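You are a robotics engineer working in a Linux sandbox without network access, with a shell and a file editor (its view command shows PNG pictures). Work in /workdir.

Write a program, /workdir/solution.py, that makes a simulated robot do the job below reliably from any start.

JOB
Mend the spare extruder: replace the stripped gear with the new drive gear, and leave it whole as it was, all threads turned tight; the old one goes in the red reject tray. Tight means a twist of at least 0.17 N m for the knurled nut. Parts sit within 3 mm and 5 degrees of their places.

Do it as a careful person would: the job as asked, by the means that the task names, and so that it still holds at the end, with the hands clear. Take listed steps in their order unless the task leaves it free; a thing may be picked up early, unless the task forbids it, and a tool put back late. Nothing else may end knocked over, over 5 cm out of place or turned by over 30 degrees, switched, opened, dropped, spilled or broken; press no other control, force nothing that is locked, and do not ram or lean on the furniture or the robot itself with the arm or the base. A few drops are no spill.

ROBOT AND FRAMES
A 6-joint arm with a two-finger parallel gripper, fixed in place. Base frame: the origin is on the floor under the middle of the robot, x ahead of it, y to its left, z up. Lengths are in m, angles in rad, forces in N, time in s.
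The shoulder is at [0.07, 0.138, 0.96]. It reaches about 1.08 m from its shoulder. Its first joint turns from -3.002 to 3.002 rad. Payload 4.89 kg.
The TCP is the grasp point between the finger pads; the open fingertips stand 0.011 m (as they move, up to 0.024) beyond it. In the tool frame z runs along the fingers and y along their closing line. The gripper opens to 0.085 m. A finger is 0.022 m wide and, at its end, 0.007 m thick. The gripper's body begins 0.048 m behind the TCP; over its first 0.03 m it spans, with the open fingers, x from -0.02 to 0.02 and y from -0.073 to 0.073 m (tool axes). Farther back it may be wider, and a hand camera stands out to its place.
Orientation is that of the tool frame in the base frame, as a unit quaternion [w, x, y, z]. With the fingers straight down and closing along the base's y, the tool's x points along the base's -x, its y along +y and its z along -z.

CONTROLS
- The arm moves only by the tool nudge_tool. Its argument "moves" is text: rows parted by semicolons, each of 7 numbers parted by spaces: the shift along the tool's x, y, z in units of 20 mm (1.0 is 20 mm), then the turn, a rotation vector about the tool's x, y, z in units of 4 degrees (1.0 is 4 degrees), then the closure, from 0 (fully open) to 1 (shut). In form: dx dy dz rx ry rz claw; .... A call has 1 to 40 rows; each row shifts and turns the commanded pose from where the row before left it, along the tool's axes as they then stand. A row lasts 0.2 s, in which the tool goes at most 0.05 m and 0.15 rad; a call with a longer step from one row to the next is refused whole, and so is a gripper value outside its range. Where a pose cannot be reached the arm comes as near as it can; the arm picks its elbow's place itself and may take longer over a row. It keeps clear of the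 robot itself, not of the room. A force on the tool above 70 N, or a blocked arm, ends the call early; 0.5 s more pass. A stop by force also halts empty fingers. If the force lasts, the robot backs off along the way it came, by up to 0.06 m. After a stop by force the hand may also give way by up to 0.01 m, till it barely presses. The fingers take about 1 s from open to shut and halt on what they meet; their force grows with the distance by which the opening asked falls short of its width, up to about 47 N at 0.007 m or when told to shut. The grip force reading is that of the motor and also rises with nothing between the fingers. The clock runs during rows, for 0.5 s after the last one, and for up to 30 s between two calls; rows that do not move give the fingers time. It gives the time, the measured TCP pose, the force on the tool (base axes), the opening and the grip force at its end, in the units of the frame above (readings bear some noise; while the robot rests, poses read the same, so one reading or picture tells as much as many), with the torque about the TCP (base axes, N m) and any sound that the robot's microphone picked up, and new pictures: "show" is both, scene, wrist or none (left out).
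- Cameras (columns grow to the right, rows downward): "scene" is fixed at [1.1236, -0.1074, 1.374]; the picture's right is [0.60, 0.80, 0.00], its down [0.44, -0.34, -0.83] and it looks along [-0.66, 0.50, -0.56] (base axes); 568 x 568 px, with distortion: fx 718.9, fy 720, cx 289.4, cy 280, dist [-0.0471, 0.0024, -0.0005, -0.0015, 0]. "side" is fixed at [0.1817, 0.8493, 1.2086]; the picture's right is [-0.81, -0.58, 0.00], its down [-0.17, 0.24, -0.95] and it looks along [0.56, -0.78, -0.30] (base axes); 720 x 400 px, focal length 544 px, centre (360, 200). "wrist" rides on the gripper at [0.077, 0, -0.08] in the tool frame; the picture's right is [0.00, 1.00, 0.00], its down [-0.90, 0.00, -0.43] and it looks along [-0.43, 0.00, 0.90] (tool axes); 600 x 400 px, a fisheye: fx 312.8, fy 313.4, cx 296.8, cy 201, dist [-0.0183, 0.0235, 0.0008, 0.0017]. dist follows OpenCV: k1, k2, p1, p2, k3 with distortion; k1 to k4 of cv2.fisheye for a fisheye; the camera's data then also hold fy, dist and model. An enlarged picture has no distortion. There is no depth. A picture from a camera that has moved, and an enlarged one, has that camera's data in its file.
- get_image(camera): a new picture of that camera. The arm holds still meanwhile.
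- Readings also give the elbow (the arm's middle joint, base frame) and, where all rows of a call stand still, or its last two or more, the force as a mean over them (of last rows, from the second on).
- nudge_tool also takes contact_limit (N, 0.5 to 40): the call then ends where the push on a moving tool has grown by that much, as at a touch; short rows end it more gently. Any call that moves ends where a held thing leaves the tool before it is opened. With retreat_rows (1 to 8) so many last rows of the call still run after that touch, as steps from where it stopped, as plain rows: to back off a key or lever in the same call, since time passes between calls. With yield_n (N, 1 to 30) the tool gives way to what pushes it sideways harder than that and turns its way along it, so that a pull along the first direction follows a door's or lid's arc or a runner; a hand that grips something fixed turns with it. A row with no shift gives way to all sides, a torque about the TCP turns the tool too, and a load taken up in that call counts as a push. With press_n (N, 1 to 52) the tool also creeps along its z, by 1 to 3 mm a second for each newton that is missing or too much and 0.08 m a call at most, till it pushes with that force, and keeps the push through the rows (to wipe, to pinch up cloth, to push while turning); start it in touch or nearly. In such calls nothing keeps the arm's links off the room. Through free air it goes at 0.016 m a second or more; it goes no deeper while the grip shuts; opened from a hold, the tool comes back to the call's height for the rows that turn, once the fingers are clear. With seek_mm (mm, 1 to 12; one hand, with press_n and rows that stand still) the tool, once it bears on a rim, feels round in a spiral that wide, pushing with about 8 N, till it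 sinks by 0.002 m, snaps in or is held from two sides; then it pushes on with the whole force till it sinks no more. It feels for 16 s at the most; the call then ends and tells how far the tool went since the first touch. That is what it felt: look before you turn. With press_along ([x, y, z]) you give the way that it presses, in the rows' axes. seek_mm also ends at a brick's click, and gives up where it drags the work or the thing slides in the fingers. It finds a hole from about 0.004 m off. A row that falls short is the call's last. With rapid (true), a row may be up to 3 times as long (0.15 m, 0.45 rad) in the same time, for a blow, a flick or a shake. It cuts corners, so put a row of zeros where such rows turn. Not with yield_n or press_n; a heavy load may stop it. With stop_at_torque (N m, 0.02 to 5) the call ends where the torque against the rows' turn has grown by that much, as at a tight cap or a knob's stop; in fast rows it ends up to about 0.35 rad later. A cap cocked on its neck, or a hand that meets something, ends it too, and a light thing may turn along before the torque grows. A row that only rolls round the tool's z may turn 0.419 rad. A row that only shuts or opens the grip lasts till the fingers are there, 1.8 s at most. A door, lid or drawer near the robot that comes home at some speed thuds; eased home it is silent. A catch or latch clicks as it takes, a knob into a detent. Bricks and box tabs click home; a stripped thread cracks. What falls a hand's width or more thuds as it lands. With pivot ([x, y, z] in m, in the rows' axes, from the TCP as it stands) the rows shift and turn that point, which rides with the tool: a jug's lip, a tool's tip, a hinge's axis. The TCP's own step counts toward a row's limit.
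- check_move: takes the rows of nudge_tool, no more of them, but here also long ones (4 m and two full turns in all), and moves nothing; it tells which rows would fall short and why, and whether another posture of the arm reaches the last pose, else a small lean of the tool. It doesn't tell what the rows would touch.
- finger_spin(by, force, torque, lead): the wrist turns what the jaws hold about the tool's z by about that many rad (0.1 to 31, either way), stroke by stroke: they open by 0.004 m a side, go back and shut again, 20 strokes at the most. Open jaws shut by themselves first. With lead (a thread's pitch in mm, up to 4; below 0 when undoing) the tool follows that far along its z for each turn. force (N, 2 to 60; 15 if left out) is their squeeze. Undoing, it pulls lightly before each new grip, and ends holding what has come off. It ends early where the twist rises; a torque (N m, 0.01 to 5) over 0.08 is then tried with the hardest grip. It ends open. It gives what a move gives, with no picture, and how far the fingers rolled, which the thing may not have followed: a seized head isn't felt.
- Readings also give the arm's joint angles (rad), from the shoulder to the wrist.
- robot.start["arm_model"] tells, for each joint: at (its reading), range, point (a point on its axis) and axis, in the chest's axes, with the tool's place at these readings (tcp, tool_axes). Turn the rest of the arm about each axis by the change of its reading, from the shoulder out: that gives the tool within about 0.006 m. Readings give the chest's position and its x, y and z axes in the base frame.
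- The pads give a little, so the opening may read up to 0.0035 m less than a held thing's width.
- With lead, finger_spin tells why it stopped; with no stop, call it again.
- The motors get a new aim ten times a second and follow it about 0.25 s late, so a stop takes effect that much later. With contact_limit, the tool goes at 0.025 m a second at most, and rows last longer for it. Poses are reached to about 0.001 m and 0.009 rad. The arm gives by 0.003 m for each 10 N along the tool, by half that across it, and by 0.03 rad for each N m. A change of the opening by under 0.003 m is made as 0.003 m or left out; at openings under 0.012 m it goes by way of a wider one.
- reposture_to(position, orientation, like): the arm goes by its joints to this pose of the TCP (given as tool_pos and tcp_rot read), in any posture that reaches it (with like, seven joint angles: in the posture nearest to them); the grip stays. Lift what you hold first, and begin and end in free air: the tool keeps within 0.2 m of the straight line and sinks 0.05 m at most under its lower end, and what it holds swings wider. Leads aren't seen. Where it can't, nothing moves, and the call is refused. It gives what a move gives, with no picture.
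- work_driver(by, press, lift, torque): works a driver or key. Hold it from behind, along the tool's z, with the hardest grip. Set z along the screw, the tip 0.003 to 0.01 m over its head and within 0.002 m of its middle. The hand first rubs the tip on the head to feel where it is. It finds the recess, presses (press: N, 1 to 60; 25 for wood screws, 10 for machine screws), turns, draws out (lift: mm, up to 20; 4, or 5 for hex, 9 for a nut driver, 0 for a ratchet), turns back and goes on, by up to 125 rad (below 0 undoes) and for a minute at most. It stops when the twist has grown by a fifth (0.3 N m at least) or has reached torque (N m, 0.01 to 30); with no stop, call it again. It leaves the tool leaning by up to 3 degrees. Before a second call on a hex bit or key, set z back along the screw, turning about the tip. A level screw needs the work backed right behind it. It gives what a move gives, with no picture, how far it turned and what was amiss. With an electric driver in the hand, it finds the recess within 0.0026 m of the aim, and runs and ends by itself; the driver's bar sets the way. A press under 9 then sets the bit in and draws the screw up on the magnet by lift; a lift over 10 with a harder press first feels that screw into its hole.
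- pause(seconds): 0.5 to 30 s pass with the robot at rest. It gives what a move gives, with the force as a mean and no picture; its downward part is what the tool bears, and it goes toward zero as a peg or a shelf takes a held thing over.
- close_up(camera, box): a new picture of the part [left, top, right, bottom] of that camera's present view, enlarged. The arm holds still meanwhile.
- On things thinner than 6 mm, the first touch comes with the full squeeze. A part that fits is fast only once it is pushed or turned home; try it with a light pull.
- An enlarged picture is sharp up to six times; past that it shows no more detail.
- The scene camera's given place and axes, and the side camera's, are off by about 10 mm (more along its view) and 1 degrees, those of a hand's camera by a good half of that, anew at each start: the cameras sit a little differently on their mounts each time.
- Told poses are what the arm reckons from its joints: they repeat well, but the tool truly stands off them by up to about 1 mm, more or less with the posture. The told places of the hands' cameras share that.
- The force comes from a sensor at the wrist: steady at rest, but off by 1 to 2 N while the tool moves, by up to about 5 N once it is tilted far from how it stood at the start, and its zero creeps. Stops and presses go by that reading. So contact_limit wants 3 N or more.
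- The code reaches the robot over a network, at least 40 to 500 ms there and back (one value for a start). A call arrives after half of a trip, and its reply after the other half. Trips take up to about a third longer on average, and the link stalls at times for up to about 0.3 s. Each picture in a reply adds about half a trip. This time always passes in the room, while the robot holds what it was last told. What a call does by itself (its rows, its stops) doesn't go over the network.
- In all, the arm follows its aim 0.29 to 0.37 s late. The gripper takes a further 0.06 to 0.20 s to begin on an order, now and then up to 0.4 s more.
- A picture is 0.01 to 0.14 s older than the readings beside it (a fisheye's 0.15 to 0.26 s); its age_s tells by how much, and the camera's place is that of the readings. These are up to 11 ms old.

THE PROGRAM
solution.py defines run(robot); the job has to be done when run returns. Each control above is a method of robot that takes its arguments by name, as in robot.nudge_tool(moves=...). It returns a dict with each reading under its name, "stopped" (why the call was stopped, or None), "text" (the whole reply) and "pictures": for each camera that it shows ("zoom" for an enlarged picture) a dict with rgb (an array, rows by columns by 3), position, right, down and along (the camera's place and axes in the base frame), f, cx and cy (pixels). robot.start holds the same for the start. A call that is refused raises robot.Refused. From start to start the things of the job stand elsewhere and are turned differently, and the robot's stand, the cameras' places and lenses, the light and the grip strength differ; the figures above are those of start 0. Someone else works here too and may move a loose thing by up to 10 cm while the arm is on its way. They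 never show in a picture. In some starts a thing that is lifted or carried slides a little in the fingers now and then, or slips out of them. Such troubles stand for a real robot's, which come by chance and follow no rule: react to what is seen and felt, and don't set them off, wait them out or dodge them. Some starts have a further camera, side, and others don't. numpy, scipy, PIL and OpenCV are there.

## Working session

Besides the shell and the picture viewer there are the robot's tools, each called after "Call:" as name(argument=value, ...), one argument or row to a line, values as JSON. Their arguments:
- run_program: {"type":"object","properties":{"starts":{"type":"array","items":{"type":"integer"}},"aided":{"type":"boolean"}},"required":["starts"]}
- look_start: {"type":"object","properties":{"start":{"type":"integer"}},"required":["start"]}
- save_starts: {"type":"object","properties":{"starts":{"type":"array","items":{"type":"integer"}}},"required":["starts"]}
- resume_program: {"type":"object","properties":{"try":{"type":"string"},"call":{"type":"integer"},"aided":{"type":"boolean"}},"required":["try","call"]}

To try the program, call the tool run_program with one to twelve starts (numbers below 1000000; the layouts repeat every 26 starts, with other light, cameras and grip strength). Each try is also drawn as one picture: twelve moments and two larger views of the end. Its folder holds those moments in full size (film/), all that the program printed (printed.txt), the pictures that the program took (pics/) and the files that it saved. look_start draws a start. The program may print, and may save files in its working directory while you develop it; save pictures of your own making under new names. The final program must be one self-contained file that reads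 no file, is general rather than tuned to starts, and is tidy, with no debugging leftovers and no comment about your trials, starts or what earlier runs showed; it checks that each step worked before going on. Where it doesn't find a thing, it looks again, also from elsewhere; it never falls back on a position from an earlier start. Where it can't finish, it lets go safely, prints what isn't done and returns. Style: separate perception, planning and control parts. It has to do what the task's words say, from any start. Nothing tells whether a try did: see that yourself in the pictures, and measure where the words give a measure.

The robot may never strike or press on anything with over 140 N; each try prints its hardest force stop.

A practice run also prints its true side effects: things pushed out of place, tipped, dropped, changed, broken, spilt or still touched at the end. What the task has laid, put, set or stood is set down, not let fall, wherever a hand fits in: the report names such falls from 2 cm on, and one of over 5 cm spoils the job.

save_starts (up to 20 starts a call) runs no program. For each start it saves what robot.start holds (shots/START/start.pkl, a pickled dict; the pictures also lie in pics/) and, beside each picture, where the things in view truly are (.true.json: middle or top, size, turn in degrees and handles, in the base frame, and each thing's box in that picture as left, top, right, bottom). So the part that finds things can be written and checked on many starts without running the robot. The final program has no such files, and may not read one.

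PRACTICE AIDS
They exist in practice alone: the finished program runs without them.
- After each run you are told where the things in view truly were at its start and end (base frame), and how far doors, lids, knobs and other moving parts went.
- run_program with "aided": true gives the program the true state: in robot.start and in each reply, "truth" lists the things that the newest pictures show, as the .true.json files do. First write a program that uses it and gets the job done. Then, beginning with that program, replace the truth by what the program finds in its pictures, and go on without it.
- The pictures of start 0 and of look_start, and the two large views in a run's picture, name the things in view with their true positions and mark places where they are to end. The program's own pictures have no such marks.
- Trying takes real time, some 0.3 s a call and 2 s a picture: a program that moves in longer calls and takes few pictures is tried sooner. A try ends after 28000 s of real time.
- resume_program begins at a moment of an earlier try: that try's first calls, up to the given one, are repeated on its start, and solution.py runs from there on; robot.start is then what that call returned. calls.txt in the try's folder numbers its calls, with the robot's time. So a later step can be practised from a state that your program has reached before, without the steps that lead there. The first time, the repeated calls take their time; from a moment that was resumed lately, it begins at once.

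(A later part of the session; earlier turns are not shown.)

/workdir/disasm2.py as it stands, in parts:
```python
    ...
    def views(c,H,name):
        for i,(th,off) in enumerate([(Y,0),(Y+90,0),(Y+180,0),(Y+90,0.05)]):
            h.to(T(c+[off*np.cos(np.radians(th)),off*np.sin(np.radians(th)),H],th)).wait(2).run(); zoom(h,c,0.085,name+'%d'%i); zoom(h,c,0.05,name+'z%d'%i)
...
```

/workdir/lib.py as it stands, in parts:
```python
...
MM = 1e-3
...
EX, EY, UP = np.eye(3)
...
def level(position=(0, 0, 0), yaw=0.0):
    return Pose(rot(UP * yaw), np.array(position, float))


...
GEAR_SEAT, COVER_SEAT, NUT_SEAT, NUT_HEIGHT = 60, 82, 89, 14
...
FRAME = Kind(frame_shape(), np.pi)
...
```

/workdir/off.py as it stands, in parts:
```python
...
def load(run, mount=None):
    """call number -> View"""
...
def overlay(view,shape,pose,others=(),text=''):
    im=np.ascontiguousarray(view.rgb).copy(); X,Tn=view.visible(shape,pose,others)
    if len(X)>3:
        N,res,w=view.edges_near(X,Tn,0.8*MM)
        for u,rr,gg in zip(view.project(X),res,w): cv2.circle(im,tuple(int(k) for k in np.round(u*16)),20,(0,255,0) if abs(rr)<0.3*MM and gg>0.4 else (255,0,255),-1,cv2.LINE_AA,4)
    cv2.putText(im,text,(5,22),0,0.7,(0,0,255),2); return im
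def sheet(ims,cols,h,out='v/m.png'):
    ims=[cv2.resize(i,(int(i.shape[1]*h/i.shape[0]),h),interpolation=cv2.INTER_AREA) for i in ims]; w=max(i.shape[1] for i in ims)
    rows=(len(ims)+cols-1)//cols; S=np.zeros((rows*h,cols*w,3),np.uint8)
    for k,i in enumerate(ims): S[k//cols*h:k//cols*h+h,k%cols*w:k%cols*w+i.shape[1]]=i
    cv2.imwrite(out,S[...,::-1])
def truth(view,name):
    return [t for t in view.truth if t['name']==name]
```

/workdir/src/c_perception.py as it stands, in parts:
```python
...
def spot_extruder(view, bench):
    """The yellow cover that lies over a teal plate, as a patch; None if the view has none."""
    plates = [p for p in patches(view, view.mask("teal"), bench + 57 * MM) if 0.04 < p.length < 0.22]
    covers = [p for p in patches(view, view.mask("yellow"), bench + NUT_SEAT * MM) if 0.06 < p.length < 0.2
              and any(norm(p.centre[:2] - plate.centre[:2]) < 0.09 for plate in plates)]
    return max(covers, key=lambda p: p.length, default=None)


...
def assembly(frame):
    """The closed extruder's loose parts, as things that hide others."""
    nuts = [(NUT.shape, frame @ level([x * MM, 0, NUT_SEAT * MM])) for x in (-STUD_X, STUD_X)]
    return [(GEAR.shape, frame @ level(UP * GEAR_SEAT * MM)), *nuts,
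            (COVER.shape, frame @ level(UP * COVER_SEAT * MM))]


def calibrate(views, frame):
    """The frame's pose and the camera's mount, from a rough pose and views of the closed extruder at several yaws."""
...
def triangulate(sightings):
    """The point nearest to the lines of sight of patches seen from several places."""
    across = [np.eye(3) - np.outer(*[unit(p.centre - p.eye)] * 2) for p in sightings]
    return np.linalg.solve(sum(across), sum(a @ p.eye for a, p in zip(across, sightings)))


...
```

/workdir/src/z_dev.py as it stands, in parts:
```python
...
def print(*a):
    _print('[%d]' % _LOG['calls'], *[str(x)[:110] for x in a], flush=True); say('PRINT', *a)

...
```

```bash
cd /workdir; cat > lg.sh <<'EOF'
#!/bin/bash
# lg.sh run from to [all]
awk -F'[][ ]' -v a=$2 -v b=$3 '$2>=a && $2<=b' runs/$1/log.txt | { if [ -z "$4" ]; then grep -v '     run '; else cat; fi; } | sed -E 's/stopped in row ([0-9]+): the force on the tool changed.*/STOP force r\1/; s/stopped in row ([0-9]+): the torque.*/STOP torque r\1/; s/contact_limit/cl/; s/stop_at_torque/st/; s/knurled //; s/  +/ /g' | cut -c1-200
EOF
chmod +x lg.sh; grep -h calibrated runs/024_start*/log.txt | cut -c1-150; ./lg.sh 024_start24 28 82; cat > t2.py <<'EOF'
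from off import *
ims=[]
for s in (13,14):
    run=f'runs/024_start{s}'; V=load(run)
    w=[c for c,k in zip(V.calls,V.cams) if k=='wrist'][:6]
    z=[c for c,k in zip(V.calls,V.cams) if k=='zoom'][:4]; views=[V[c] for c in z]
    S=list(filter(None,(spot_extruder(V[c],0.82) for c in w))); c0=triangulate(S)-UP*NUT_SEAT*MM; f0=level(c0,np.angle(sum(np.exp(2j*p.yaw) for p in S))/2)
    frame,mount=calibrate(views,f0); print(len(S),f0.p,frame.p,truth(views[0],'gear cover'))
    for c in z: ims.append(overlay(V[c],FRAME.shape,frame,assembly(frame),str(c)))
sheet(ims,4,400)
EOF
python3 t2.py
```

```text
[29 58.1]   calibrated [0.718  0.1795 0.9639] -41.78 [-1.51  1.34 -3.15] [2.83 5.01 2.44] [0.27, 0.03, 0.26, 0.22] 
[59 120.9]   calibrated [0.7191 0.1787 0.9682] -43.80 [-1.9   1.22 -1.  ] [0.89 5.17 2.47] [0.23, 0.02, 0.44, 0.11] 
[89 184.1]   calibrated [0.7186 0.1801 0.9645] -42.04 [-1.83  0.24 -3.48] [7.24 4.77 2.38] [0.31, 0.0, 0.43, 0.24] 
[27 44.6]   calibrated [0.8006 0.1585 0.997 ] -12.08 [ 0.47  1.04 -0.63] [-11.75  18.88   9.02] [0.09, 0.08, 0.06, 0.02] 
[52 92.3]   calibrated [0.8073 0.1572 1.0011] -15.62 [ 0.1  -1.41  2.03] [-1.81 18.86  9.01] [0.11, 0.09, 0.07, 0.07] 
[78 141.4]   calibrated [0.8155 0.1556 0.9923] -13.51 [ 0.13  0.39 -1.16] [ 3.38 12.73  6.05] [0.07, 0.08, 0.09, 0.07] 
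[26 42.2]   calibrated [0.8574 0.2011 0.8221] -30.60 [-0.   -0.06  0.27] [0.72 1.12 0.53] [0.68, 0.71, 0.67, 0.71] 
[26 49.7]   calibrated [0.8385 0.2866 0.8245] -41.25 [-0.35 -0.09  0.68] [1.89 3.69 1.76] [0.68, 0.71, 0.72, 0.74] 
[24 41.2]   calibrated [0.8375 0.1347 0.8093] -37.69 [-0.4   0.04  0.52] [ 1.75 -0.99 -0.47] [0.62, 0.7, 0.67, 0.7] 
[29 45.9]   calibrated [0.752  0.2433 0.8167] -15.31 [-0.2  -0.82  0.27] [4.06 0.45 0.22] [0.72, 0.72, 0.71, 0.72] 
[28 53.0]   calibrated [0.9275 0.1658 0.8213] -62.12 [ 0.04  0.75 -0.08] [ 0.61 -5.54 -2.63] [0.64, 0.65, 0.64, 0.7] 
[26 40.9]   calibrated [0.7846 0.2231 0.8164] -30.85 [-0.29  0.26 -0.19] [3.9  2.4  1.15] [0.68, 0.73, 0.7, 0.72] 
[27 44.2]   calibrated [0.7369 0.2779 0.8129] -51.69 [ 0.88 -0.01  0.07] [4.4  0.42 0.22] [0.72, 0.69, 0.72, 0.7] 
[28 55.6]   calibrated [0.7357 0.3386 0.8192] -44.23 [ 0.26 -0.05 -0.48] [ 0.08 -1.17 -0.56] [0.7, 0.73, 0.76, 0.73] 
[23 38.4]   calibrated [0.7933 0.326  0.8161] -5.53 [-0.44  0.04 -0.34] [ 3.86 -0.91 -0.43] [0.67, 0.71, 0.7, 0.67] 
[26 40.7]   calibrated [0.9107 0.2063 0.8391] -10.53 [ 0.15 -0.65  0.18] [-0.27  7.97  3.81] [0.68, 0.7, 0.68, 0.69] 
[31 55.5] touched -19.50 [0.911 0.206 0.8196] -12.15 [ 0.87 -1.89 1.61] [ 1.36 4.98 22.29] 
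[31 55.5] == find the reject tray 
[37 66.4] roll 0 tilt 1 0.48 120 
[37 66.4] find reject tray [0.676 0.292 0.831] [0.6765 0.2885 0.822 ] tilt 1.4 0.48 true-seen [-1.7 -1.8 -1.8] tilt 0 yaw -45.0
[37 66.4] == find the new drive gear 
[42 73.7] roll 0 tilt 4 0.18 3 
[42 73.7] roll 180 tilt 175 0.18 -18 
[42 73.7] roll 18 tilt 1 0.03 33 
[42 73.7] roll 150 tilt 179 0.05 13 
[42 73.7] roll 90 tilt 89 0.00 -46 
[42 73.7] roll 40 tilt 42 0.00 -16 
[42 73.7] find new drive gear [0.88 0.398 0.83 ] [0.8733 0.4083 0.8214] tilt 0.9 0.03 true-seen [-4.5 1.7 -1.7] tilt 0 yaw -107.0
[48 94.5] roll 0 tilt 6 0.07 -70 
[48 94.5] roll 180 tilt 175 0.08 -58 
[48 94.5] roll 18 tilt 15 0.09 -59 
[48 94.5] roll 150 tilt 146 0.01 -68 
[48 94.5] roll 90 tilt 98 0.07 -25 
[48 94.5] roll 40 tilt 45 0.04 -42 
[48 94.5] find new drive gear [0.753 0.742 0.83 ] [0.7651 0.7345 0.8493] tilt 97.8 0.07 true-seen [ 110.4 -332.4 -17.9] tilt 0 yaw -107.0
[59 117.2] roll 0 tilt 4 0.22 5 
[59 117.2] roll 180 tilt 176 0.18 -21 
[59 117.2] roll 18 tilt 7 0.09 -4 
[59 117.2] roll 150 tilt 179 0.05 12 
[59 117.2] roll 90 tilt 84 0.00 -40 
[59 117.2] roll 40 tilt 40 0.15 -25 
[59 117.2] find new drive gear [0.877 0.402 0.83 ] [0.8735 0.4083 0.831 ] tilt 179.1 0.05 true-seen [-4.3 1.7 9.3] tilt 0 yaw -107.0
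[81 156.6] roll 0 tilt 1 0.06 47 
[81 156.6] roll 180 tilt 173 0.09 -17 
[81 156.6] roll 18 tilt 21 0.24 -2 
[81 156.6] roll 150 tilt 146 0.08 -21 
[81 156.6] roll 90 tilt 88 0.00 -22 
[81 156.6] roll 40 tilt 30 0.13 -7 
[81 156.6] find new drive gear [0.879 0.398 0.83 ] [0.8654 0.4092 0.8202] tilt 1.5 0.06 true-seen [ 3.6 1.1 -0.5] tilt 0 yaw -107.0
[81 156.6] PRINT While trying to find the new drive gear: the new drive gear was not found 
5 [0.73043821 0.17829939 0.96457355] [0.71798217 0.17953795 0.96385543] [{'name': 'gear cover', 'centre': [0.798, 0.162, 0.91], 'size': [0.144, 0.028, 0.017], 'yaw': -48.0, 'tilt': 0, 'foot_top_z': [0.902, 0.919]}]
6 [0.79579264 0.16351833 1.00669648] [0.80064264 0.1585184  0.99698385] [{'name': 'gear cover', 'centre': [0.87, 0.15, 0.91], 'size': [0.144, 0.028, 0.017], 'yaw': -22.0, 'tilt': 0, 'foot_top_z': [0.902, 0.919]}]
```

View /workdir/v/m.png

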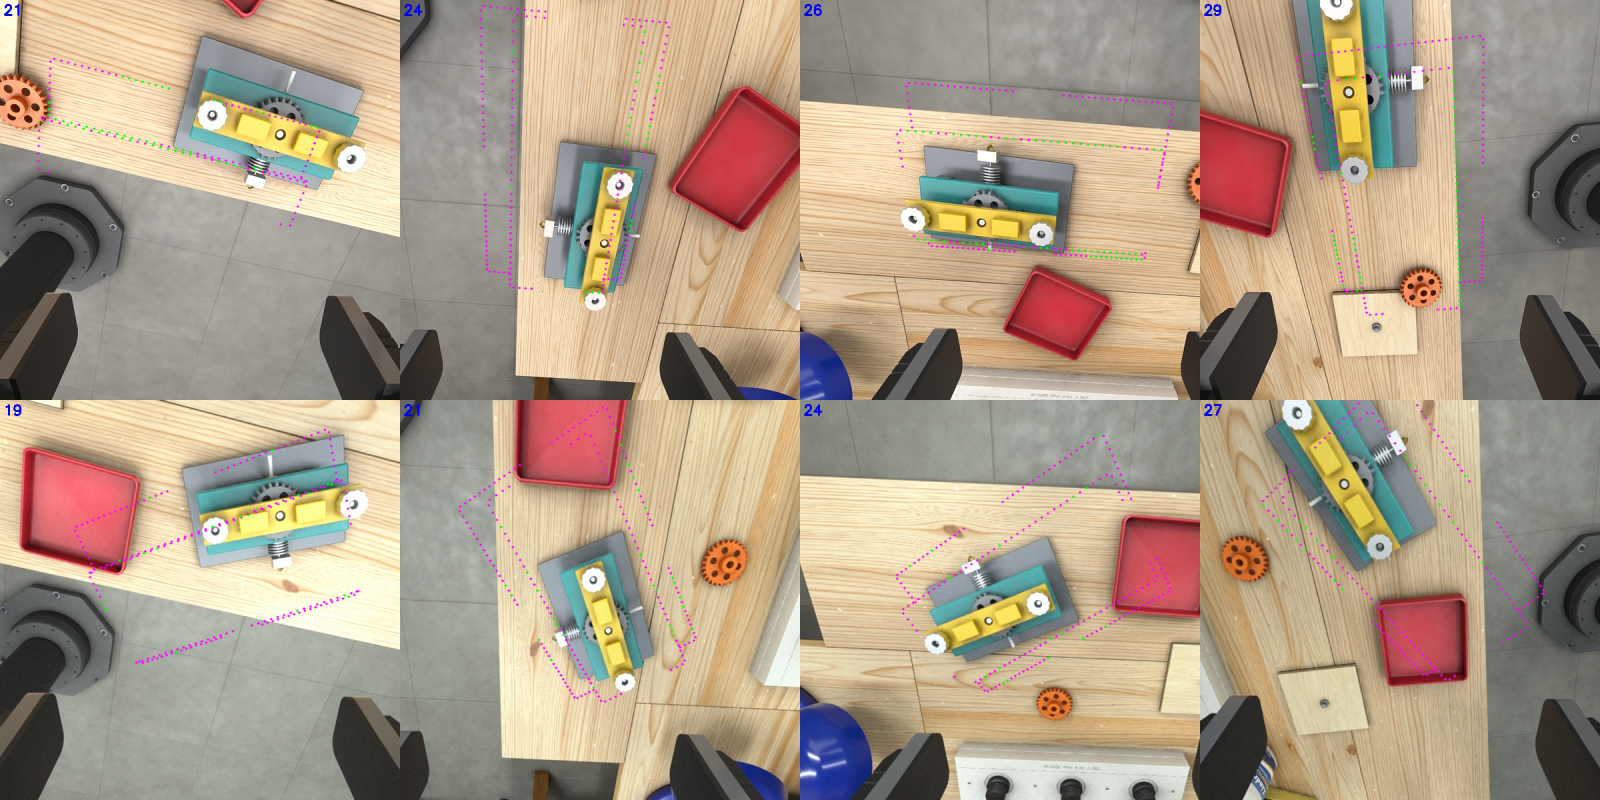

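```bash
cd /workdir; ls; wc -l src/*.py; cat src/a_geometry.py
```

```text
__pycache__
asm.py
build.py
c.py
devlib.py
dims.py
disasm.py
disasm2.py
eng0.py
few.py
hand0.py
lg.sh
lib.py
m9.pkl
mont.py
off.py
only_survey.py
p.py
pics
pk.py
runs
shots
solution.py
src
start0
t1.py
t2.py
t3.py
t4.py
t5.py
t6.py
t7.py
v
  286 src/a_geometry.py
  474 src/c_perception.py
  390 src/d_planning.py
  125 src/e_control.py
  613 src/f_job.py
   48 src/z_dev.py
 1936 total
"""Mend the spare extruder: swap its stripped gear for the new one and close it up again.

The file has five parts: geometry (poses and the parts' shapes), perception (pictures to poses),
planning (grasps, places and paths), control (guarded motions) and the job itself.
Lengths are in metres, except in the shape definitions, which are in millimetres.
"""
import copy
import functools
import itertools
import re
from dataclasses import dataclass, field, replace

import cv2
import numpy as np
from scipy import ndimage
from scipy.spatial.transform import Rotation

MM = 1e-3
DEG = np.pi / 180
EX, EY, UP = np.eye(3)


class Trouble(Exception):
    """A step did not work."""


class Dropped(Trouble):
    """The held part left the fingers."""


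# ======================================================================================
# Geometry
# ======================================================================================

def rot(vector):
    return Rotation.from_rotvec(np.array(vector, float)).as_matrix()


def rotvec(matrix):
    return Rotation.from_matrix(matrix).as_rotvec()


def norm(vectors):
    return np.linalg.norm(vectors, axis=-1)


def unit(vectors):
    return vectors / np.maximum(norm(vectors), 1e-12)[..., None]


def heading(angle):
    return np.array([np.cos(angle), np.sin(angle), 0.0])


def wrap(angle, period=2 * np.pi):
    return (angle + period / 2) % period - period / 2


def grid(*axes):
    return np.stack(np.meshgrid(*axes, indexing="ij"), -1).reshape(-1, len(axes))


@dataclass(frozen=True, eq=False)
class Pose:
    """A rigid transform; calling it maps points."""
    R: np.ndarray
    p: np.ndarray

    def __matmul__(self, other):
        return Pose(self.R @ other.R, self.R @ other.p + self.p)

    def __call__(self, points):
        return np.asarray(points) @ self.R.T + self.p

    def shifted(self, shift):
        return Pose(self.R, self.p + shift)

    @property
    def inv(self):
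        return Pose(self.R.T, -self.R.T @ self.p)

    @property
    def yaw(self):
        return np.arctan2(self.R[1, 0], self.R[0, 0])

    @property
    def tilt(self):
        return np.arccos(np.clip(self.R[2, 2], -1, 1))


def level(position=(0, 0, 0), yaw=0.0):
    return Pose(rot(UP * yaw), np.array(position, float))


def circle(radius, x=0.0, y=0.0, lobes=0, depth=0.0):
    count = 6 * lobes or int(np.clip(radius * 4, 16, 60))
    angle = np.arange(count) * 2 * np.pi / count
    radius = radius - depth * (1 - np.cos(lobes * angle)) / 2
    return np.c_[x + radius * np.cos(angle), y + radius * np.sin(angle)]


def oblong(length, width, x=0.0, y=0.0):
    return np.array([[1, 1], [-1, 1], [-1, -1], [1, -1]]) * [length / 2, width / 2] + [x, y]


def side_normals(outline):
    along = np.roll(outline, -1, 0) - outline
    return unit(np.c_[along[:, 1], -along[:, 0], np.zeros(len(along))])


class Shape:
    """A rigid thing as edge samples to match with pictures, and convex solids that hide or collide."""

    def __init__(self, spacing=2.5):
        self.spacing = spacing
        self.edges = np.zeros((0, 4, 3))        # point, tangent and the two faces' normals
        self.outline_only = np.zeros(0, bool)   # a seam of a round wall shows only as its silhouette
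        self.solids = []
        self.skin = np.zeros((0, 3))            # points along the solids' edges

    def _edge(self, start, end, normal1, normal2, outline_only=False):
        count = max(1, round(norm(end - start) / self.spacing))
        rows = [[(start + t * (end - start)) * MM, unit(end - start), normal1, normal2]
                for t in (np.arange(count) + 0.5) / count]
        self.edges = np.concatenate([self.edges, rows])
        self.outline_only = np.r_[self.outline_only, [outline_only] * count]

    def rim(self, outline, z, facing=1, wall=False):
        """The edge of a flat face that looks up (facing 1) or down (-1)."""
        for a, b, normal in zip(outline, np.roll(outline, -1, 0), side_normals(outline)):
            self._edge(np.r_[a, z], np.r_[b, z], UP * facing, normal if wall else UP * facing)
        return self

    def solid(self, outline, bottom, top):
        outline = outline[::max(1, len(outline) // 12)]
        normals = side_normals(outline)
        offsets = np.r_[(normals[:, :2] * outline).sum(1), top, -bottom]
        self.solids.append((np.vstack([normals, UP, -UP]), offsets * MM))
        ring = np.vstack([np.linspace(a, b, int(norm(b - a) / 12) + 1, endpoint=False)
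                          for a, b in zip(outline, np.roll(outline, -1, 0))])
        for z in np.linspace(bottom, top, int((top - bottom) / 20) + 2):
            self.skin = np.vstack([self.skin, np.c_[ring, np.full(len(ring), z)] * MM])
        return self

    def prism(self, outline, bottom, top, foot=True):
        self.rim(outline, top, wall=True)
        if foot:
            self.rim(outline, bottom, -1, wall=True)
        normals = side_normals(outline)
        for corner, left, right in zip(outline, normals, np.roll(normals, 1, 0)):
            self._edge(np.r_[corner, bottom], np.r_[corner, top], left, right, len(outline) > 4)
        return self.solid(outline, bottom, top)

    def carrying(self, riders):
        """A copy that also has the solids of the (shape, pose) riders."""
        whole = copy.copy(self)
        whole.solids = self.solids + [(normals @ pose.R.T, offsets + normals @ pose.R.T @ pose.p)
                                      for shape, pose in riders for normals, offsets in shape.solids]
        return whole

    def middle(self):
        return (self.skin.min(0) + self.skin.max(0)) / 2

    def radius(self):
        return norm(self.skin - self.middle).max()

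    def hides(self, points, eye):
        """Which points cannot be seen from the eye (all in this shape's frame)."""
        hidden = np.zeros(len(points), bool)
        for normals, offsets in self.solids:
            gap, rate = offsets - 0.5 * MM - points @ normals.T, (eye - points) @ normals.T
            crossing = gap / np.where(np.abs(rate) < 1e-12, 1e-12, rate)
            enter = np.where(rate <= -1e-12, crossing, 0).max(1, initial=0)
            leave = np.where(rate > -1e-12, crossing, 1).min(1, initial=1)
            hidden |= enter < leave
        return hidden

    def depth(self, points):
        """How deep each point lies inside; negative outside."""
        return np.max([(offsets - points @ normals.T).min(-1) for normals, offsets in self.solids], 0)


# The assembly's frame has its origin on the bench under the shaft, with x along the studs (mm).
GEAR_SEAT, COVER_SEAT, NUT_SEAT, NUT_HEIGHT = 60, 82, 89, 14
SHAFT_TIP, STUD_TIP, STUD_X = 87.3, 97.2, 60
TRAY_FLOOR = 4
THREAD_PITCH = 1 * MM
TOOTH_PITCH = 2 * np.pi / 26


def frame_shape():
    """The extruder without its loose parts; hot end and pinion are allowed for on either side."""
    shape = Shape(4).prism(oblong(170, 110), 0, 9.8).prism(oblong(143.8, 61.7), 51.5, 57)
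    shape.solid(oblong(130, 46), 10, 51.5).solid(oblong(24, 136), 24, 48)
    shape.rim(circle(6.95), GEAR_SEAT).rim(circle(2.85), SHAFT_TIP).solid(circle(4), 57, SHAFT_TIP - 1)
    for side in (1, -1):
        shape.prism(circle(7, side * STUD_X), 57, COVER_SEAT, foot=False)
        shape.rim(circle(2, side * STUD_X), STUD_TIP).solid(circle(3, side * STUD_X), COVER_SEAT, STUD_TIP - 1)
        shape.solid(circle(8.5, side * 36), 57, 77)
    return shape


def cover_shape():
    shape = Shape(3).prism(oblong(144.1, 28), 0.2, 6.9)
    for x, radius in ((-STUD_X, 3.3), (0, 4.5), (STUD_X, 3.3)):
        shape.rim(circle(radius, x), 7).rim(circle(radius, x), 0, -1)
    for x in (-25, 25):
        shape.prism(oblong(25.4, 15.6, x), 7, 16.5, foot=False)
    return shape


def nut_shape():
    knurl = circle(11.9, lobes=12, depth=0.78)
    shape = Shape(2).rim(knurl, NUT_HEIGHT, wall=True).rim(knurl, 4, -1, wall=True)
    shape.rim(circle(4.15), NUT_HEIGHT).rim(circle(4.15), 0, -1).rim(circle(7), 0, -1, wall=True)
    return shape.solid(circle(11.5), 4, NUT_HEIGHT).solid(circle(7), 0, 4)


def gear_shape():
    shape = Shape(2.5).prism(circle(9), 10, 20.6, foot=False).rim(circle(4.35), 20.6).rim(circle(4.35), 0, -1)
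    for z, facing in ((10, 1), (0, -1)):
        shape.rim(circle(23.8), z, facing)
        for angle in np.arange(6) * 60 * DEG:
            shape.rim(circle(4.15, *16 * heading(angle)[:2]), z, facing)
    return shape.solid(circle(23.8), 0, 10).solid(circle(27.7), 0.5, 7)


def tray_shape():
    shape = Shape(4).rim(oblong(119.4, 109.6), 24).rim(oblong(114.5, 104.2), 24)
    shape.solid(oblong(119, 109), 0, TRAY_FLOOR)
    for side in (1, -1):
        shape.solid(oblong(3, 109, side * 58.5), 0, 23.5).solid(oblong(119, 3, 0, side * 53.5), 0, 23.5)
    return shape


@dataclass(frozen=True)
class Jaw:
    """A way to pinch a part (mm, in its frame): where, along which axis, and how far up the pads."""
    point: tuple
    axis: tuple
    width: float
    depth: float


@dataclass(frozen=True, eq=False)
class Kind:
    shape: Shape
    symmetry: float         # the turn about its z after which it looks the same
    rolls: tuple = (0,)     # the tilts, in degrees, at which it can come to rest
    jaws: tuple = ()
    scrap: bool = False     # may end either way up

    @property
    def round(self):
        return self.symmetry < np.pi


FRAME = Kind(frame_shape(), np.pi)
TRAY = Kind(tray_shape(), np.pi)
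NUT = Kind(nut_shape(), 30 * DEG, (0, 180, 90, 35), (Jaw((0, 0, 9), (0, 1, 0), 24, 7),))
GEAR = Kind(gear_shape(), 60 * DEG, (0, 180, 18, 150, 90, 40),
            (Jaw((0, 0, 15.5), (0, 1, 0), 18, 4.5), Jaw((0, 0, 5), (0, 1, 0), 55, 4)))
COVER = Kind(cover_shape(), np.pi, (0, 180, 90, 121, 30),
             (*(Jaw((x, 0, 3.5), (0, 1, 0), 28, 2.6) for x in (0, 25, -25)),
              *(Jaw((x, 0, 8.5), (0, 0, 1), 17, 2) for x in (25, -25))))


@dataclass(eq=False)
class Part:
    name: str
    kind: Kind
    colour: str = None      # none for bare metal
    seat: Pose = None       # its place on the extruder's frame
    pin: float = 0.0        # how far above the seat the shaft or stud that takes it ends
    pose: Pose = None       # none while it is held or lost
    hint: np.ndarray = None     # where to begin a search

    @property
    def shape(self):
        return self.kind.shape

    @property
    def middle(self):
        return self.pose(self.shape.middle)
```

```bash
cd /workdir; sed -n 1,380p src/c_perception.py
```

```text
# ======================================================================================
# Perception
# ======================================================================================

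FINGER_REACH = ([0, 0.017, 0.025, 0.042, 0.055, 0.068, 0.085],
                [0.0242, 0.0246, 0.0242, 0.0223, 0.0201, 0.0168, 0.0112])


def finger_reach(opening):
    """How far the fingertips stand beyond the TCP."""
    return float(np.interp(opening, *FINGER_REACH))


def finger_shape(opening):
    half, tip = opening / MM / 2, finger_reach(opening) / MM
    shape = Shape()
    for side in (1, -1):
        shape.solid(oblong(24, 9.5, 0, side * (half + 4)), tip - 40, tip + 1)
        shape.solid(oblong(24, 16, 0, side * (half + 12)), tip - 75, tip - 18)
    return shape


# Colours by the log ratios red/green (u) and green/blue (v), which shade hardly changes.
COLOURS = {
    "teal": lambda u, v: (u < -0.35) & (np.abs(v) < 0.3),
    "yellow": lambda u, v: (v > 0.65) & (u > 0) & (u < 0.45 * v),
    "orange": lambda u, v: (u > 0.45) & (v > 0.35) & (v < 2.2 * u),
    "red": lambda u, v: (u > 0.5) & (v < 0.2),
}


class View:
    """One picture with its camera; `mount` corrects the told camera pose."""

    def __init__(self, picture, mount, tool=None, opening=0.0):
        self.rgb = picture["rgb"]
        self.size = np.array(self.rgb.shape[1::-1])
        self.told = Pose(np.array([picture[key] for key in ("right", "down", "along")]).T,
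                         np.array(picture["position"]))
        self.pose = self.told @ mount
        self.focal = np.array([picture["f"], picture.get("fy", picture["f"])])
        self.centre = np.array([picture["cx"], picture["cy"]])
        self.fisheye = np.array(picture["dist"]) if picture.get("model") == "fisheye" else None
        self.tool = tool
        self.blockers = [(finger_shape(opening), tool)] if tool else []
        self.lab = cv2.cvtColor(self.rgb.astype(np.float32) / 255, cv2.COLOR_RGB2Lab)
        log = np.log(cv2.GaussianBlur(self.rgb.astype(np.float32), (0, 0), 1) + 8)
        self.chroma = log[..., :2] - log[..., 1:]
        self._slopes = {}

    def mask(self, colour):
        bright = self.lab[..., 0] > 8
        return (COLOURS[colour](self.chroma[..., 0], self.chroma[..., 1]) & bright).astype(np.uint8)

    def remount(self, mount):
        self.pose = self.told @ mount

    def _bend(self, angle):
        return 1 + np.polyval([*self.fisheye[::-1], 0], angle ** 2)

    def project(self, points):
        local = self.pose.inv(points)
        if self.fisheye is None:
            return local[..., :2] / np.maximum(local[..., 2:], 1e-6) * self.focal + self.centre
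        angle = np.arctan2(norm(local[..., :2]), local[..., 2])[..., None]
        return unit(local[..., :2]) * angle * self._bend(angle) * self.focal + self.centre

    def ray(self, pixels):
        flat = (pixels - self.centre) / self.focal
        if self.fisheye is not None:
            angle = bent = norm(flat)[..., None]
            for _ in range(4):
                angle = bent / self._bend(angle)
            flat = unit(flat) * np.tan(np.minimum(angle, 1.5))
        return unit(np.concatenate([flat, np.ones_like(flat[..., :1])], -1) @ self.pose.R.T)

    def on_plane(self, pixels, height):
        rays = self.ray(pixels)
        return self.pose.p + rays * ((height - self.pose.p[2]) / np.minimum(rays[..., 2:], -0.05))

    def inside(self, pixels, border=3):
        return ((pixels > border) & (pixels < self.size - 1 - border)).all(-1)

    def hidden(self, points, others=()):
        hidden = np.zeros(len(points), bool)
        for shape, pose in [*self.blockers, *others]:
            hidden |= shape.hides(pose.inv(points), pose.inv(self.pose.p))
        return hidden

    def visible(self, shape, pose, others=()):
        """Points and tangents of the shape's edges that this picture should show."""
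        points, tangents, normals1, normals2 = shape.edges.transpose(1, 0, 2)
        to_eye = unit(pose.inv(self.pose.p) - points)
        a, b = (to_eye * normals1).sum(1), (to_eye * normals2).sum(1)
        facing = np.where(shape.outline_only, a * b < 0, np.maximum(a, b) > 0.1)
        points, tangents = pose(points[facing]), tangents[facing] @ pose.R.T
        shown = self.inside(self.project(points)) & ~self.hidden(points, [(shape, pose), *others])
        return points[shown], tangents[shown]

    def slopes(self, blur):
        """The colour gradient along columns and rows, at the nearest octave of blur (in pixels)."""
        blur = 2 ** int(np.clip(round(np.log2(blur)), 0, 3))
        if blur not in self._slopes:
            smooth = cv2.GaussianBlur(self.lab, (0, 0), blur)
            self._slopes[blur] = [cv2.Sobel(smooth, -1, *axis, scale=blur / 8) for axis in ((1, 0), (0, 1))]
        return self._slopes[blur]

    def _across_and_along(self, pixels, directions, blur):
        """Strength of the colour change across and along the given directions."""
        dx, dy = (cv2.remap(slope, pixels.astype(np.float32), None, cv2.INTER_LINEAR)
                  for slope in self.slopes(blur))
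        tx, ty = directions[..., :1], directions[..., 1:]
        return norm(dx * ty - dy * tx), norm(dx * tx + dy * ty)

    def _trace(self, points, tangents):
        pixels = self.project(points)
        scale = self.focal[0] / norm(points.mean(0) - self.pose.p)
        return pixels, unit(self.project(points + tangents * 1e-4) - pixels), scale

    def edges_near(self, points, tangents, reach):
        """For each edge point the nearest edge in the picture, as a plane through the eye.

        Gives the planes' normals, the points' distances from them and the edges' weights."""
        pixels, along, scale = self._trace(points, tangents)
        across = along[:, ::-1] * [1, -1]
        step = max(reach * scale / 8, 0.35)
        steps = np.arange(-9, 10)
        line = pixels[:, None] + (steps * step)[:, None] * across[:, None]
        strength, skew = self._across_and_along(line, along[:, None], step)
        before, here, after = strength[:, :-2], strength[:, 1:-1], strength[:, 2:]
        merit = np.maximum(here - skew[:, 1:-1], 0) * (here >= before) * (here >= after)
        best = (np.sqrt(merit) * np.exp(-0.5 * (steps[1:-1] / 6) ** 2)).argmax(1)
        a, b, c, merit = (values[np.arange(len(best)), best] for values in (before, here, after, merit))
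        offset = steps[1:-1][best] + np.clip(0.5 * (a - c) / np.minimum(a - 2 * b + c, -1e-6), -1, 1)
        hits = pixels + (offset * step)[:, None] * across
        normals = unit(np.cross(self.ray(hits), self.ray(hits + along)))
        return normals, ((points - self.pose.p) * normals).sum(1), merit / (merit + 1.0)

    def support(self, points, tangents, shifts, tolerance):
        """How well the picture bears out these edges (-1 to 1), for each shift of them."""
        _, along, scale = self._trace(points, tangents)
        across, skew = self._across_and_along(self.project(points + shifts[:, None]), along, tolerance * scale)
        return ((across - skew) / (across + skew + 1.0)).mean(1)


@dataclass
class Patch:
    """A patch of colour, laid onto a level plane."""
    centre: np.ndarray
    yaw: float
    length: float
    width: float
    eye: np.ndarray


def patches(view, mask, height):
    mask = cv2.morphologyEx(mask, cv2.MORPH_CLOSE, np.ones((3, 3), np.uint8))
    found = []
    for contour in cv2.findContours(mask, cv2.RETR_EXTERNAL, cv2.CHAIN_APPROX_NONE)[0]:
        if cv2.contourArea(contour) >= 30:
            flat = view.on_plane(contour[:, 0].astype(float), height)[:, :2]
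            centre, (a, b), angle = cv2.minAreaRect((flat / MM).astype(np.float32))
            found.append(Patch(np.r_[np.array(centre) * MM, height], (angle + 90 * (b > a)) * DEG,
                               max(a, b) * MM, min(a, b) * MM, view.pose.p))
    return found


def spot_extruder(view, bench):
    """The yellow cover that lies over a teal plate, as a patch; None if the view has none."""
    plates = [p for p in patches(view, view.mask("teal"), bench + 57 * MM) if 0.04 < p.length < 0.22]
    covers = [p for p in patches(view, view.mask("yellow"), bench + NUT_SEAT * MM) if 0.06 < p.length < 0.2
              and any(norm(p.centre[:2] - plate.centre[:2]) < 0.09 for plate in plates)]
    return max(covers, key=lambda p: p.length, default=None)


def twists(turns=(), shifts=()):
    """The motions open to a fit, as columns of (rotation vector, shift)."""
    return np.array([*(np.r_[axis, 0, 0, 0] for axis in turns), *(np.r_[0, 0, 0, axis] for axis in shifts)]).T


SEEN, SURE = 0.36, 0.5      # scores from which a pose is believed, and from which none better is sought
FREE = twists(np.eye(3), np.eye(3))
SLIDING = twists([UP], [EX, EY])


def fit(shape, pose, views, freedom, reaches, others=(), mount=None, mount_freedom=None):
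    """Move the pose, and the camera's mount if given, till the shape's edges lie on the pictures'."""
    for reach in reaches:
        pivot, rows = pose(shape.middle), []
        for view in views:
            if mount:
                view.remount(mount)
            points, tangents = view.visible(shape, pose, others)
            if len(points) < 10:
                continue
            normals, misses, weights = view.edges_near(points, tangents, reach * MM)
            slopes = np.c_[np.cross(points - pivot, normals), normals] @ freedom
            if mount:
                camera = np.c_[np.cross(points - view.pose.p, normals) @ view.pose.R, normals @ view.pose.R]
                slopes = np.c_[slopes, -camera @ mount_freedom]
            rows.append((slopes, misses, weights))
        if not rows:
            break
        slopes, misses, weights = (np.concatenate(column) for column in zip(*rows))
        damping = np.diag(1e-3 * (slopes ** 2).mean(0) + 1e-7)
        step = np.zeros(slopes.shape[1])
        for _ in range(5):
            trust = weights / (1 + ((misses + slopes @ step) / (0.3 * reach * MM)) ** 2) ** 2
            step = -np.linalg.solve(slopes.T @ (slopes * trust[:, None]) + damping, slopes.T @ (trust * misses))
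        twist = freedom @ step[:freedom.shape[1]]
        pose = Pose(rot(twist[:3]), pivot + twist[3:]) @ pose.shifted(-pivot)
        if mount:
            twist = mount_freedom @ step[freedom.shape[1]:]
            mount = mount @ Pose(rot(twist[:3]), twist[3:])
    return (pose, mount) if mount else pose


@dataclass(frozen=True, eq=False)
class Match:
    """A pose with its score in the worst view, and the evidence summed over all edges in all views."""
    pose: Pose
    score: float
    evidence: float


def judge(shape, pose, views, others=()):
    scores, evidence = [], 0.0
    for view in views:
        points, tangents = view.visible(shape, pose, others)
        scores.append(view.support(points, tangents, np.zeros((1, 3)), 0.3 * MM)[0] if len(points) >= 25 else 0)
        evidence += len(points) * (scores[-1] - 0.25)
    return Match(pose, min(scores), evidence)


def strongest(matches):
    return max(matches, key=lambda match: match.evidence)


def best_match(shape, guesses, shifts, tolerance, views, freedom, others=()):
    """Try each guess at each shift, fit the most promising ones, and give the best."""
    ranked = []
    for guess in guesses:
        total = np.zeros(len(shifts))
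        for view in views:
            points, tangents = view.visible(shape, guess, others)
            if len(points) >= 25:
                few = np.linspace(0, len(points) - 1, min(len(points), 80)).astype(int)
                total += view.support(points[few], tangents[few], shifts, tolerance)
        ranked.append((total.max(), guess.shifted(shifts[total.argmax()])))
    ranked.sort(key=lambda entry: -entry[0])
    reaches = np.maximum(np.array([2, 1.5, 1, 0.7, 0.5, 0, 0]) * tolerance / MM, 0.7)
    return strongest(judge(shape, fit(shape, pose, views, freedom, reaches, others), views, others)
                     for _, pose in ranked[:6])


def spins(kind, pose, step=10 * DEG):
    """A round part's pose at each turn about its own axis that looks different."""
    return [pose @ level(yaw=a) for a in np.arange(0, kind.symmetry - 1e-6, step)] if kind.round else [pose]


def cube(half, step, half_z=None):
    def axis(extent):
        return np.arange(-round(extent / step), round(extent / step) + 1) * step
    return grid(axis(half), axis(half), axis(half if half_z is None else half_z))


def track(kind, pose, views, others):
    """Match a part that still rests about where it was."""
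    return best_match(kind.shape, spins(kind, pose), cube(4 * MM, MM, 0), MM, views, SLIDING, others)


def attitudes(kind, roll, yaw):
    """The ways in which a part may lie at this tilt; a long one lies near the given yaw."""
    if kind.round:
        bearings = [0] if roll in (0, 180) else np.arange(0, 360, 45 if roll < 30 else 20) * DEG
        return [pose for bearing in bearings
                for pose in spins(kind, level(yaw=bearing) @ Pose(rot(EX * roll * DEG), np.zeros(3)), 15 * DEG)]
    pitches = (0, 7, -7, 15, -15, 25, -25) if kind.jaws else (0,)
    return [Pose(rot(UP * (yaw + turn * DEG)) @ rot(EY * pitch * DEG) @ rot(EX * side * DEG), np.zeros(3))
            for turn in (0, 4, -4, 8, -8) for pitch in pitches for side in {roll % 360, -roll % 360}]


def locate(kind, near, yaw, views, others):
    """Match a part that lies anyhow, with its middle near the given point."""
    matches = []
    for roll in kind.rolls:
        guesses = [pose.shifted(near - pose(kind.shape.middle)) for pose in attitudes(kind, roll, yaw)]
        matches.append(best_match(kind.shape, guesses, cube(12 * MM, 3 * MM), 2 * MM, views, FREE, others))
        say('    roll', roll, 'tilt %.0f' % (matches[-1].pose.tilt / DEG), '%.2f %.0f' % (matches[-1].score, matches[-1].evidence))  #DEV
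        if len(matches) >= 2 and strongest(matches).score > SURE:
            break
    return strongest(matches)


def locate_in_hand(kind, expected, view):
    """Match a held part, which may have slid or tipped between the pads."""
    x, y, z = view.tool.R.T
    spin = [expected.R[:, 2]] if kind.round else []
    guesses = spins(kind, expected)
    firm = best_match(kind.shape, guesses, np.zeros((1, 3)), 0.7 * MM, [view], twists(spin, [x, y]))
    pivot = expected(kind.shape.middle)
    guesses = [Pose(rot(y * tip), pivot) @ pose.shifted(-pivot)
               for tip in np.arange(-35, 36, 5) * DEG for pose in guesses]
    shifts = grid(*[np.arange(-10, 10.1, 2) * MM] * 2) @ [x, z]
    slid = best_match(kind.shape, guesses, shifts, 1.5 * MM, [view], twists([*spin, y], [x, y, z]))
    say('  in hand: firm', np.round(view.tool.R.T @ (firm.pose.p - expected.p) / MM, 2), '%.2f' % firm.score, 'slid', np.round(view.tool.R.T @ (slid.pose(kind.shape.middle) - pivot) / MM, 2), 'tip %.1f' % (np.cross(expected.R[:, 2], slid.pose.R[:, 2]) @ y / DEG), '%.2f' % slid.score)  #DEV
    return firm if abs((firm.pose.p - expected.p) @ x) < 0.7 * MM and firm.score > slid.score - 0.03 else slid


def has_colour(part, pose, view):
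    """Whether the picture shows the part's colour at this pose; tells the two gears apart."""
    if part.shape is not GEAR.shape:
        return True
    outline = cv2.convexHull(view.project(pose(part.shape.skin)).astype(np.int32))
    inside = cv2.fillConvexPoly(np.zeros(view.rgb.shape[:2], np.uint8), outline, 1) > 0
    return (view.mask("orange")[inside].sum() > 0.25 * inside.sum()) == (part.colour == "orange")


def assembly(frame):
    """The closed extruder's loose parts, as things that hide others."""
    nuts = [(NUT.shape, frame @ level([x * MM, 0, NUT_SEAT * MM])) for x in (-STUD_X, STUD_X)]
    return [(GEAR.shape, frame @ level(UP * GEAR_SEAT * MM)), *nuts,
            (COVER.shape, frame @ level(UP * COVER_SEAT * MM))]


def calibrate(views, frame):
    """The frame's pose and the camera's mount, from a rough pose and views of the closed extruder at several yaws."""
    upright = twists([UP], np.eye(3))
    sideways = twists(shifts=[EX, unit(np.cross(EX, views[0].told.R.T @ views[0].tool.R[:, 2]))])
    cover = frame @ level(UP * COVER_SEAT * MM)
    shape = COVER.shape.carrying([(shape, cover.inv @ pose) for shape, pose in assembly(frame) if shape is NUT.shape])
    guesses = [cover @ level(yaw=turn * DEG) for turn in (0, 3, -3, 6, -6)]
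    seen = [best_match(shape, guesses, cube(0.027, 0.003, 0.018), 2 * MM, [view], upright).pose for view in views]
    # Each view sees the cover displaced by the mount's error, which turns with the hand.
    rows = np.vstack([np.c_[np.eye(3), -view.told.R @ sideways[3:]] for view in views])
    solution = np.linalg.lstsq(rows, np.concatenate([pose.p for pose in seen]), rcond=None)[0]
    frame = level(solution[:3] - UP * COVER_SEAT * MM, np.angle(sum(np.exp(1j * pose.yaw) for pose in seen)))
    return fit(FRAME.shape, frame, views, upright, (4, 3, 3, 2, 2, 1.5, 1, 1), assembly(frame),
               level(sideways[3:] @ solution[3:]), np.c_[twists(np.eye(3)), sideways])


def triangulate(sightings):
    """The point nearest to the lines of sight of patches seen from several places."""
    across = [np.eye(3) - np.outer(*[unit(p.centre - p.eye)] * 2) for p in sightings]
    return np.linalg.solve(sum(across), sum(a @ p.eye for a, p in zip(across, sightings)))


class Bench:
    """The bench top: where it is bare, and how high the unnamed things on it may stand."""
    CELL, HALF, LAYER, LAYERS = 0.005, 0.55, 0.01, 27
    BOARD_SIZE, BOARD_HEIGHT, PEG_HEIGHT = 0.11, 0.009, 0.03

    def __init__(self, views, centre):
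        self.z = centre[2]
        self.origin = centre[:2] - self.HALF
        steps = np.arange(0, 2 * self.HALF, self.CELL)
        self.cells = (self.origin + grid(steps, steps)).reshape(len(steps), len(steps), 2)
        self.wood = self._wood_colour(views, centre)
        masks = [ndimage.binary_erosion(self.wood_mask(view)) for view in views]
        votes = np.array([self._from_above(view, mask, 0) for view, mask in zip(views, masks)])
        wooden = ndimage.binary_opening(np.nansum(votes, 0) > 0.45 * np.isfinite(votes).sum(0), iterations=2)
        pieces, _ = ndimage.label(wooden)
        wooden = pieces == np.bincount(pieces[wooden]).argmax()
        hull = cv2.convexHull(cv2.findNonZero(wooden.astype(np.uint8)))
        self.extent = cv2.fillConvexPoly(np.zeros(wooden.shape, np.uint8), hull, 1) > 0
        self.ground = self._parts_board(views, wooden)
        self.bare = wooden & (self.ground == 0)
        # Whatever lies between the camera and bare wood is empty.
        filled = [~np.any([self._from_above(view, mask, layer * self.LAYER) > 0 for view, mask in zip(views, masks)], 0)
                  for layer in range(self.LAYERS)]
        heights = np.cumprod(filled, 0).sum(0) * self.LAYER * ndimage.binary_erosion(self.extent, iterations=4)
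        self.heights = np.maximum(ndimage.grey_dilation(ndimage.grey_opening(heights, 2), 5), self.ground)

    @staticmethod
    def _wood_colour(views, centre):
        samples = []
        for view in views:
            pixels = view.project(centre + cube(0.2, 0.01, 0))
```

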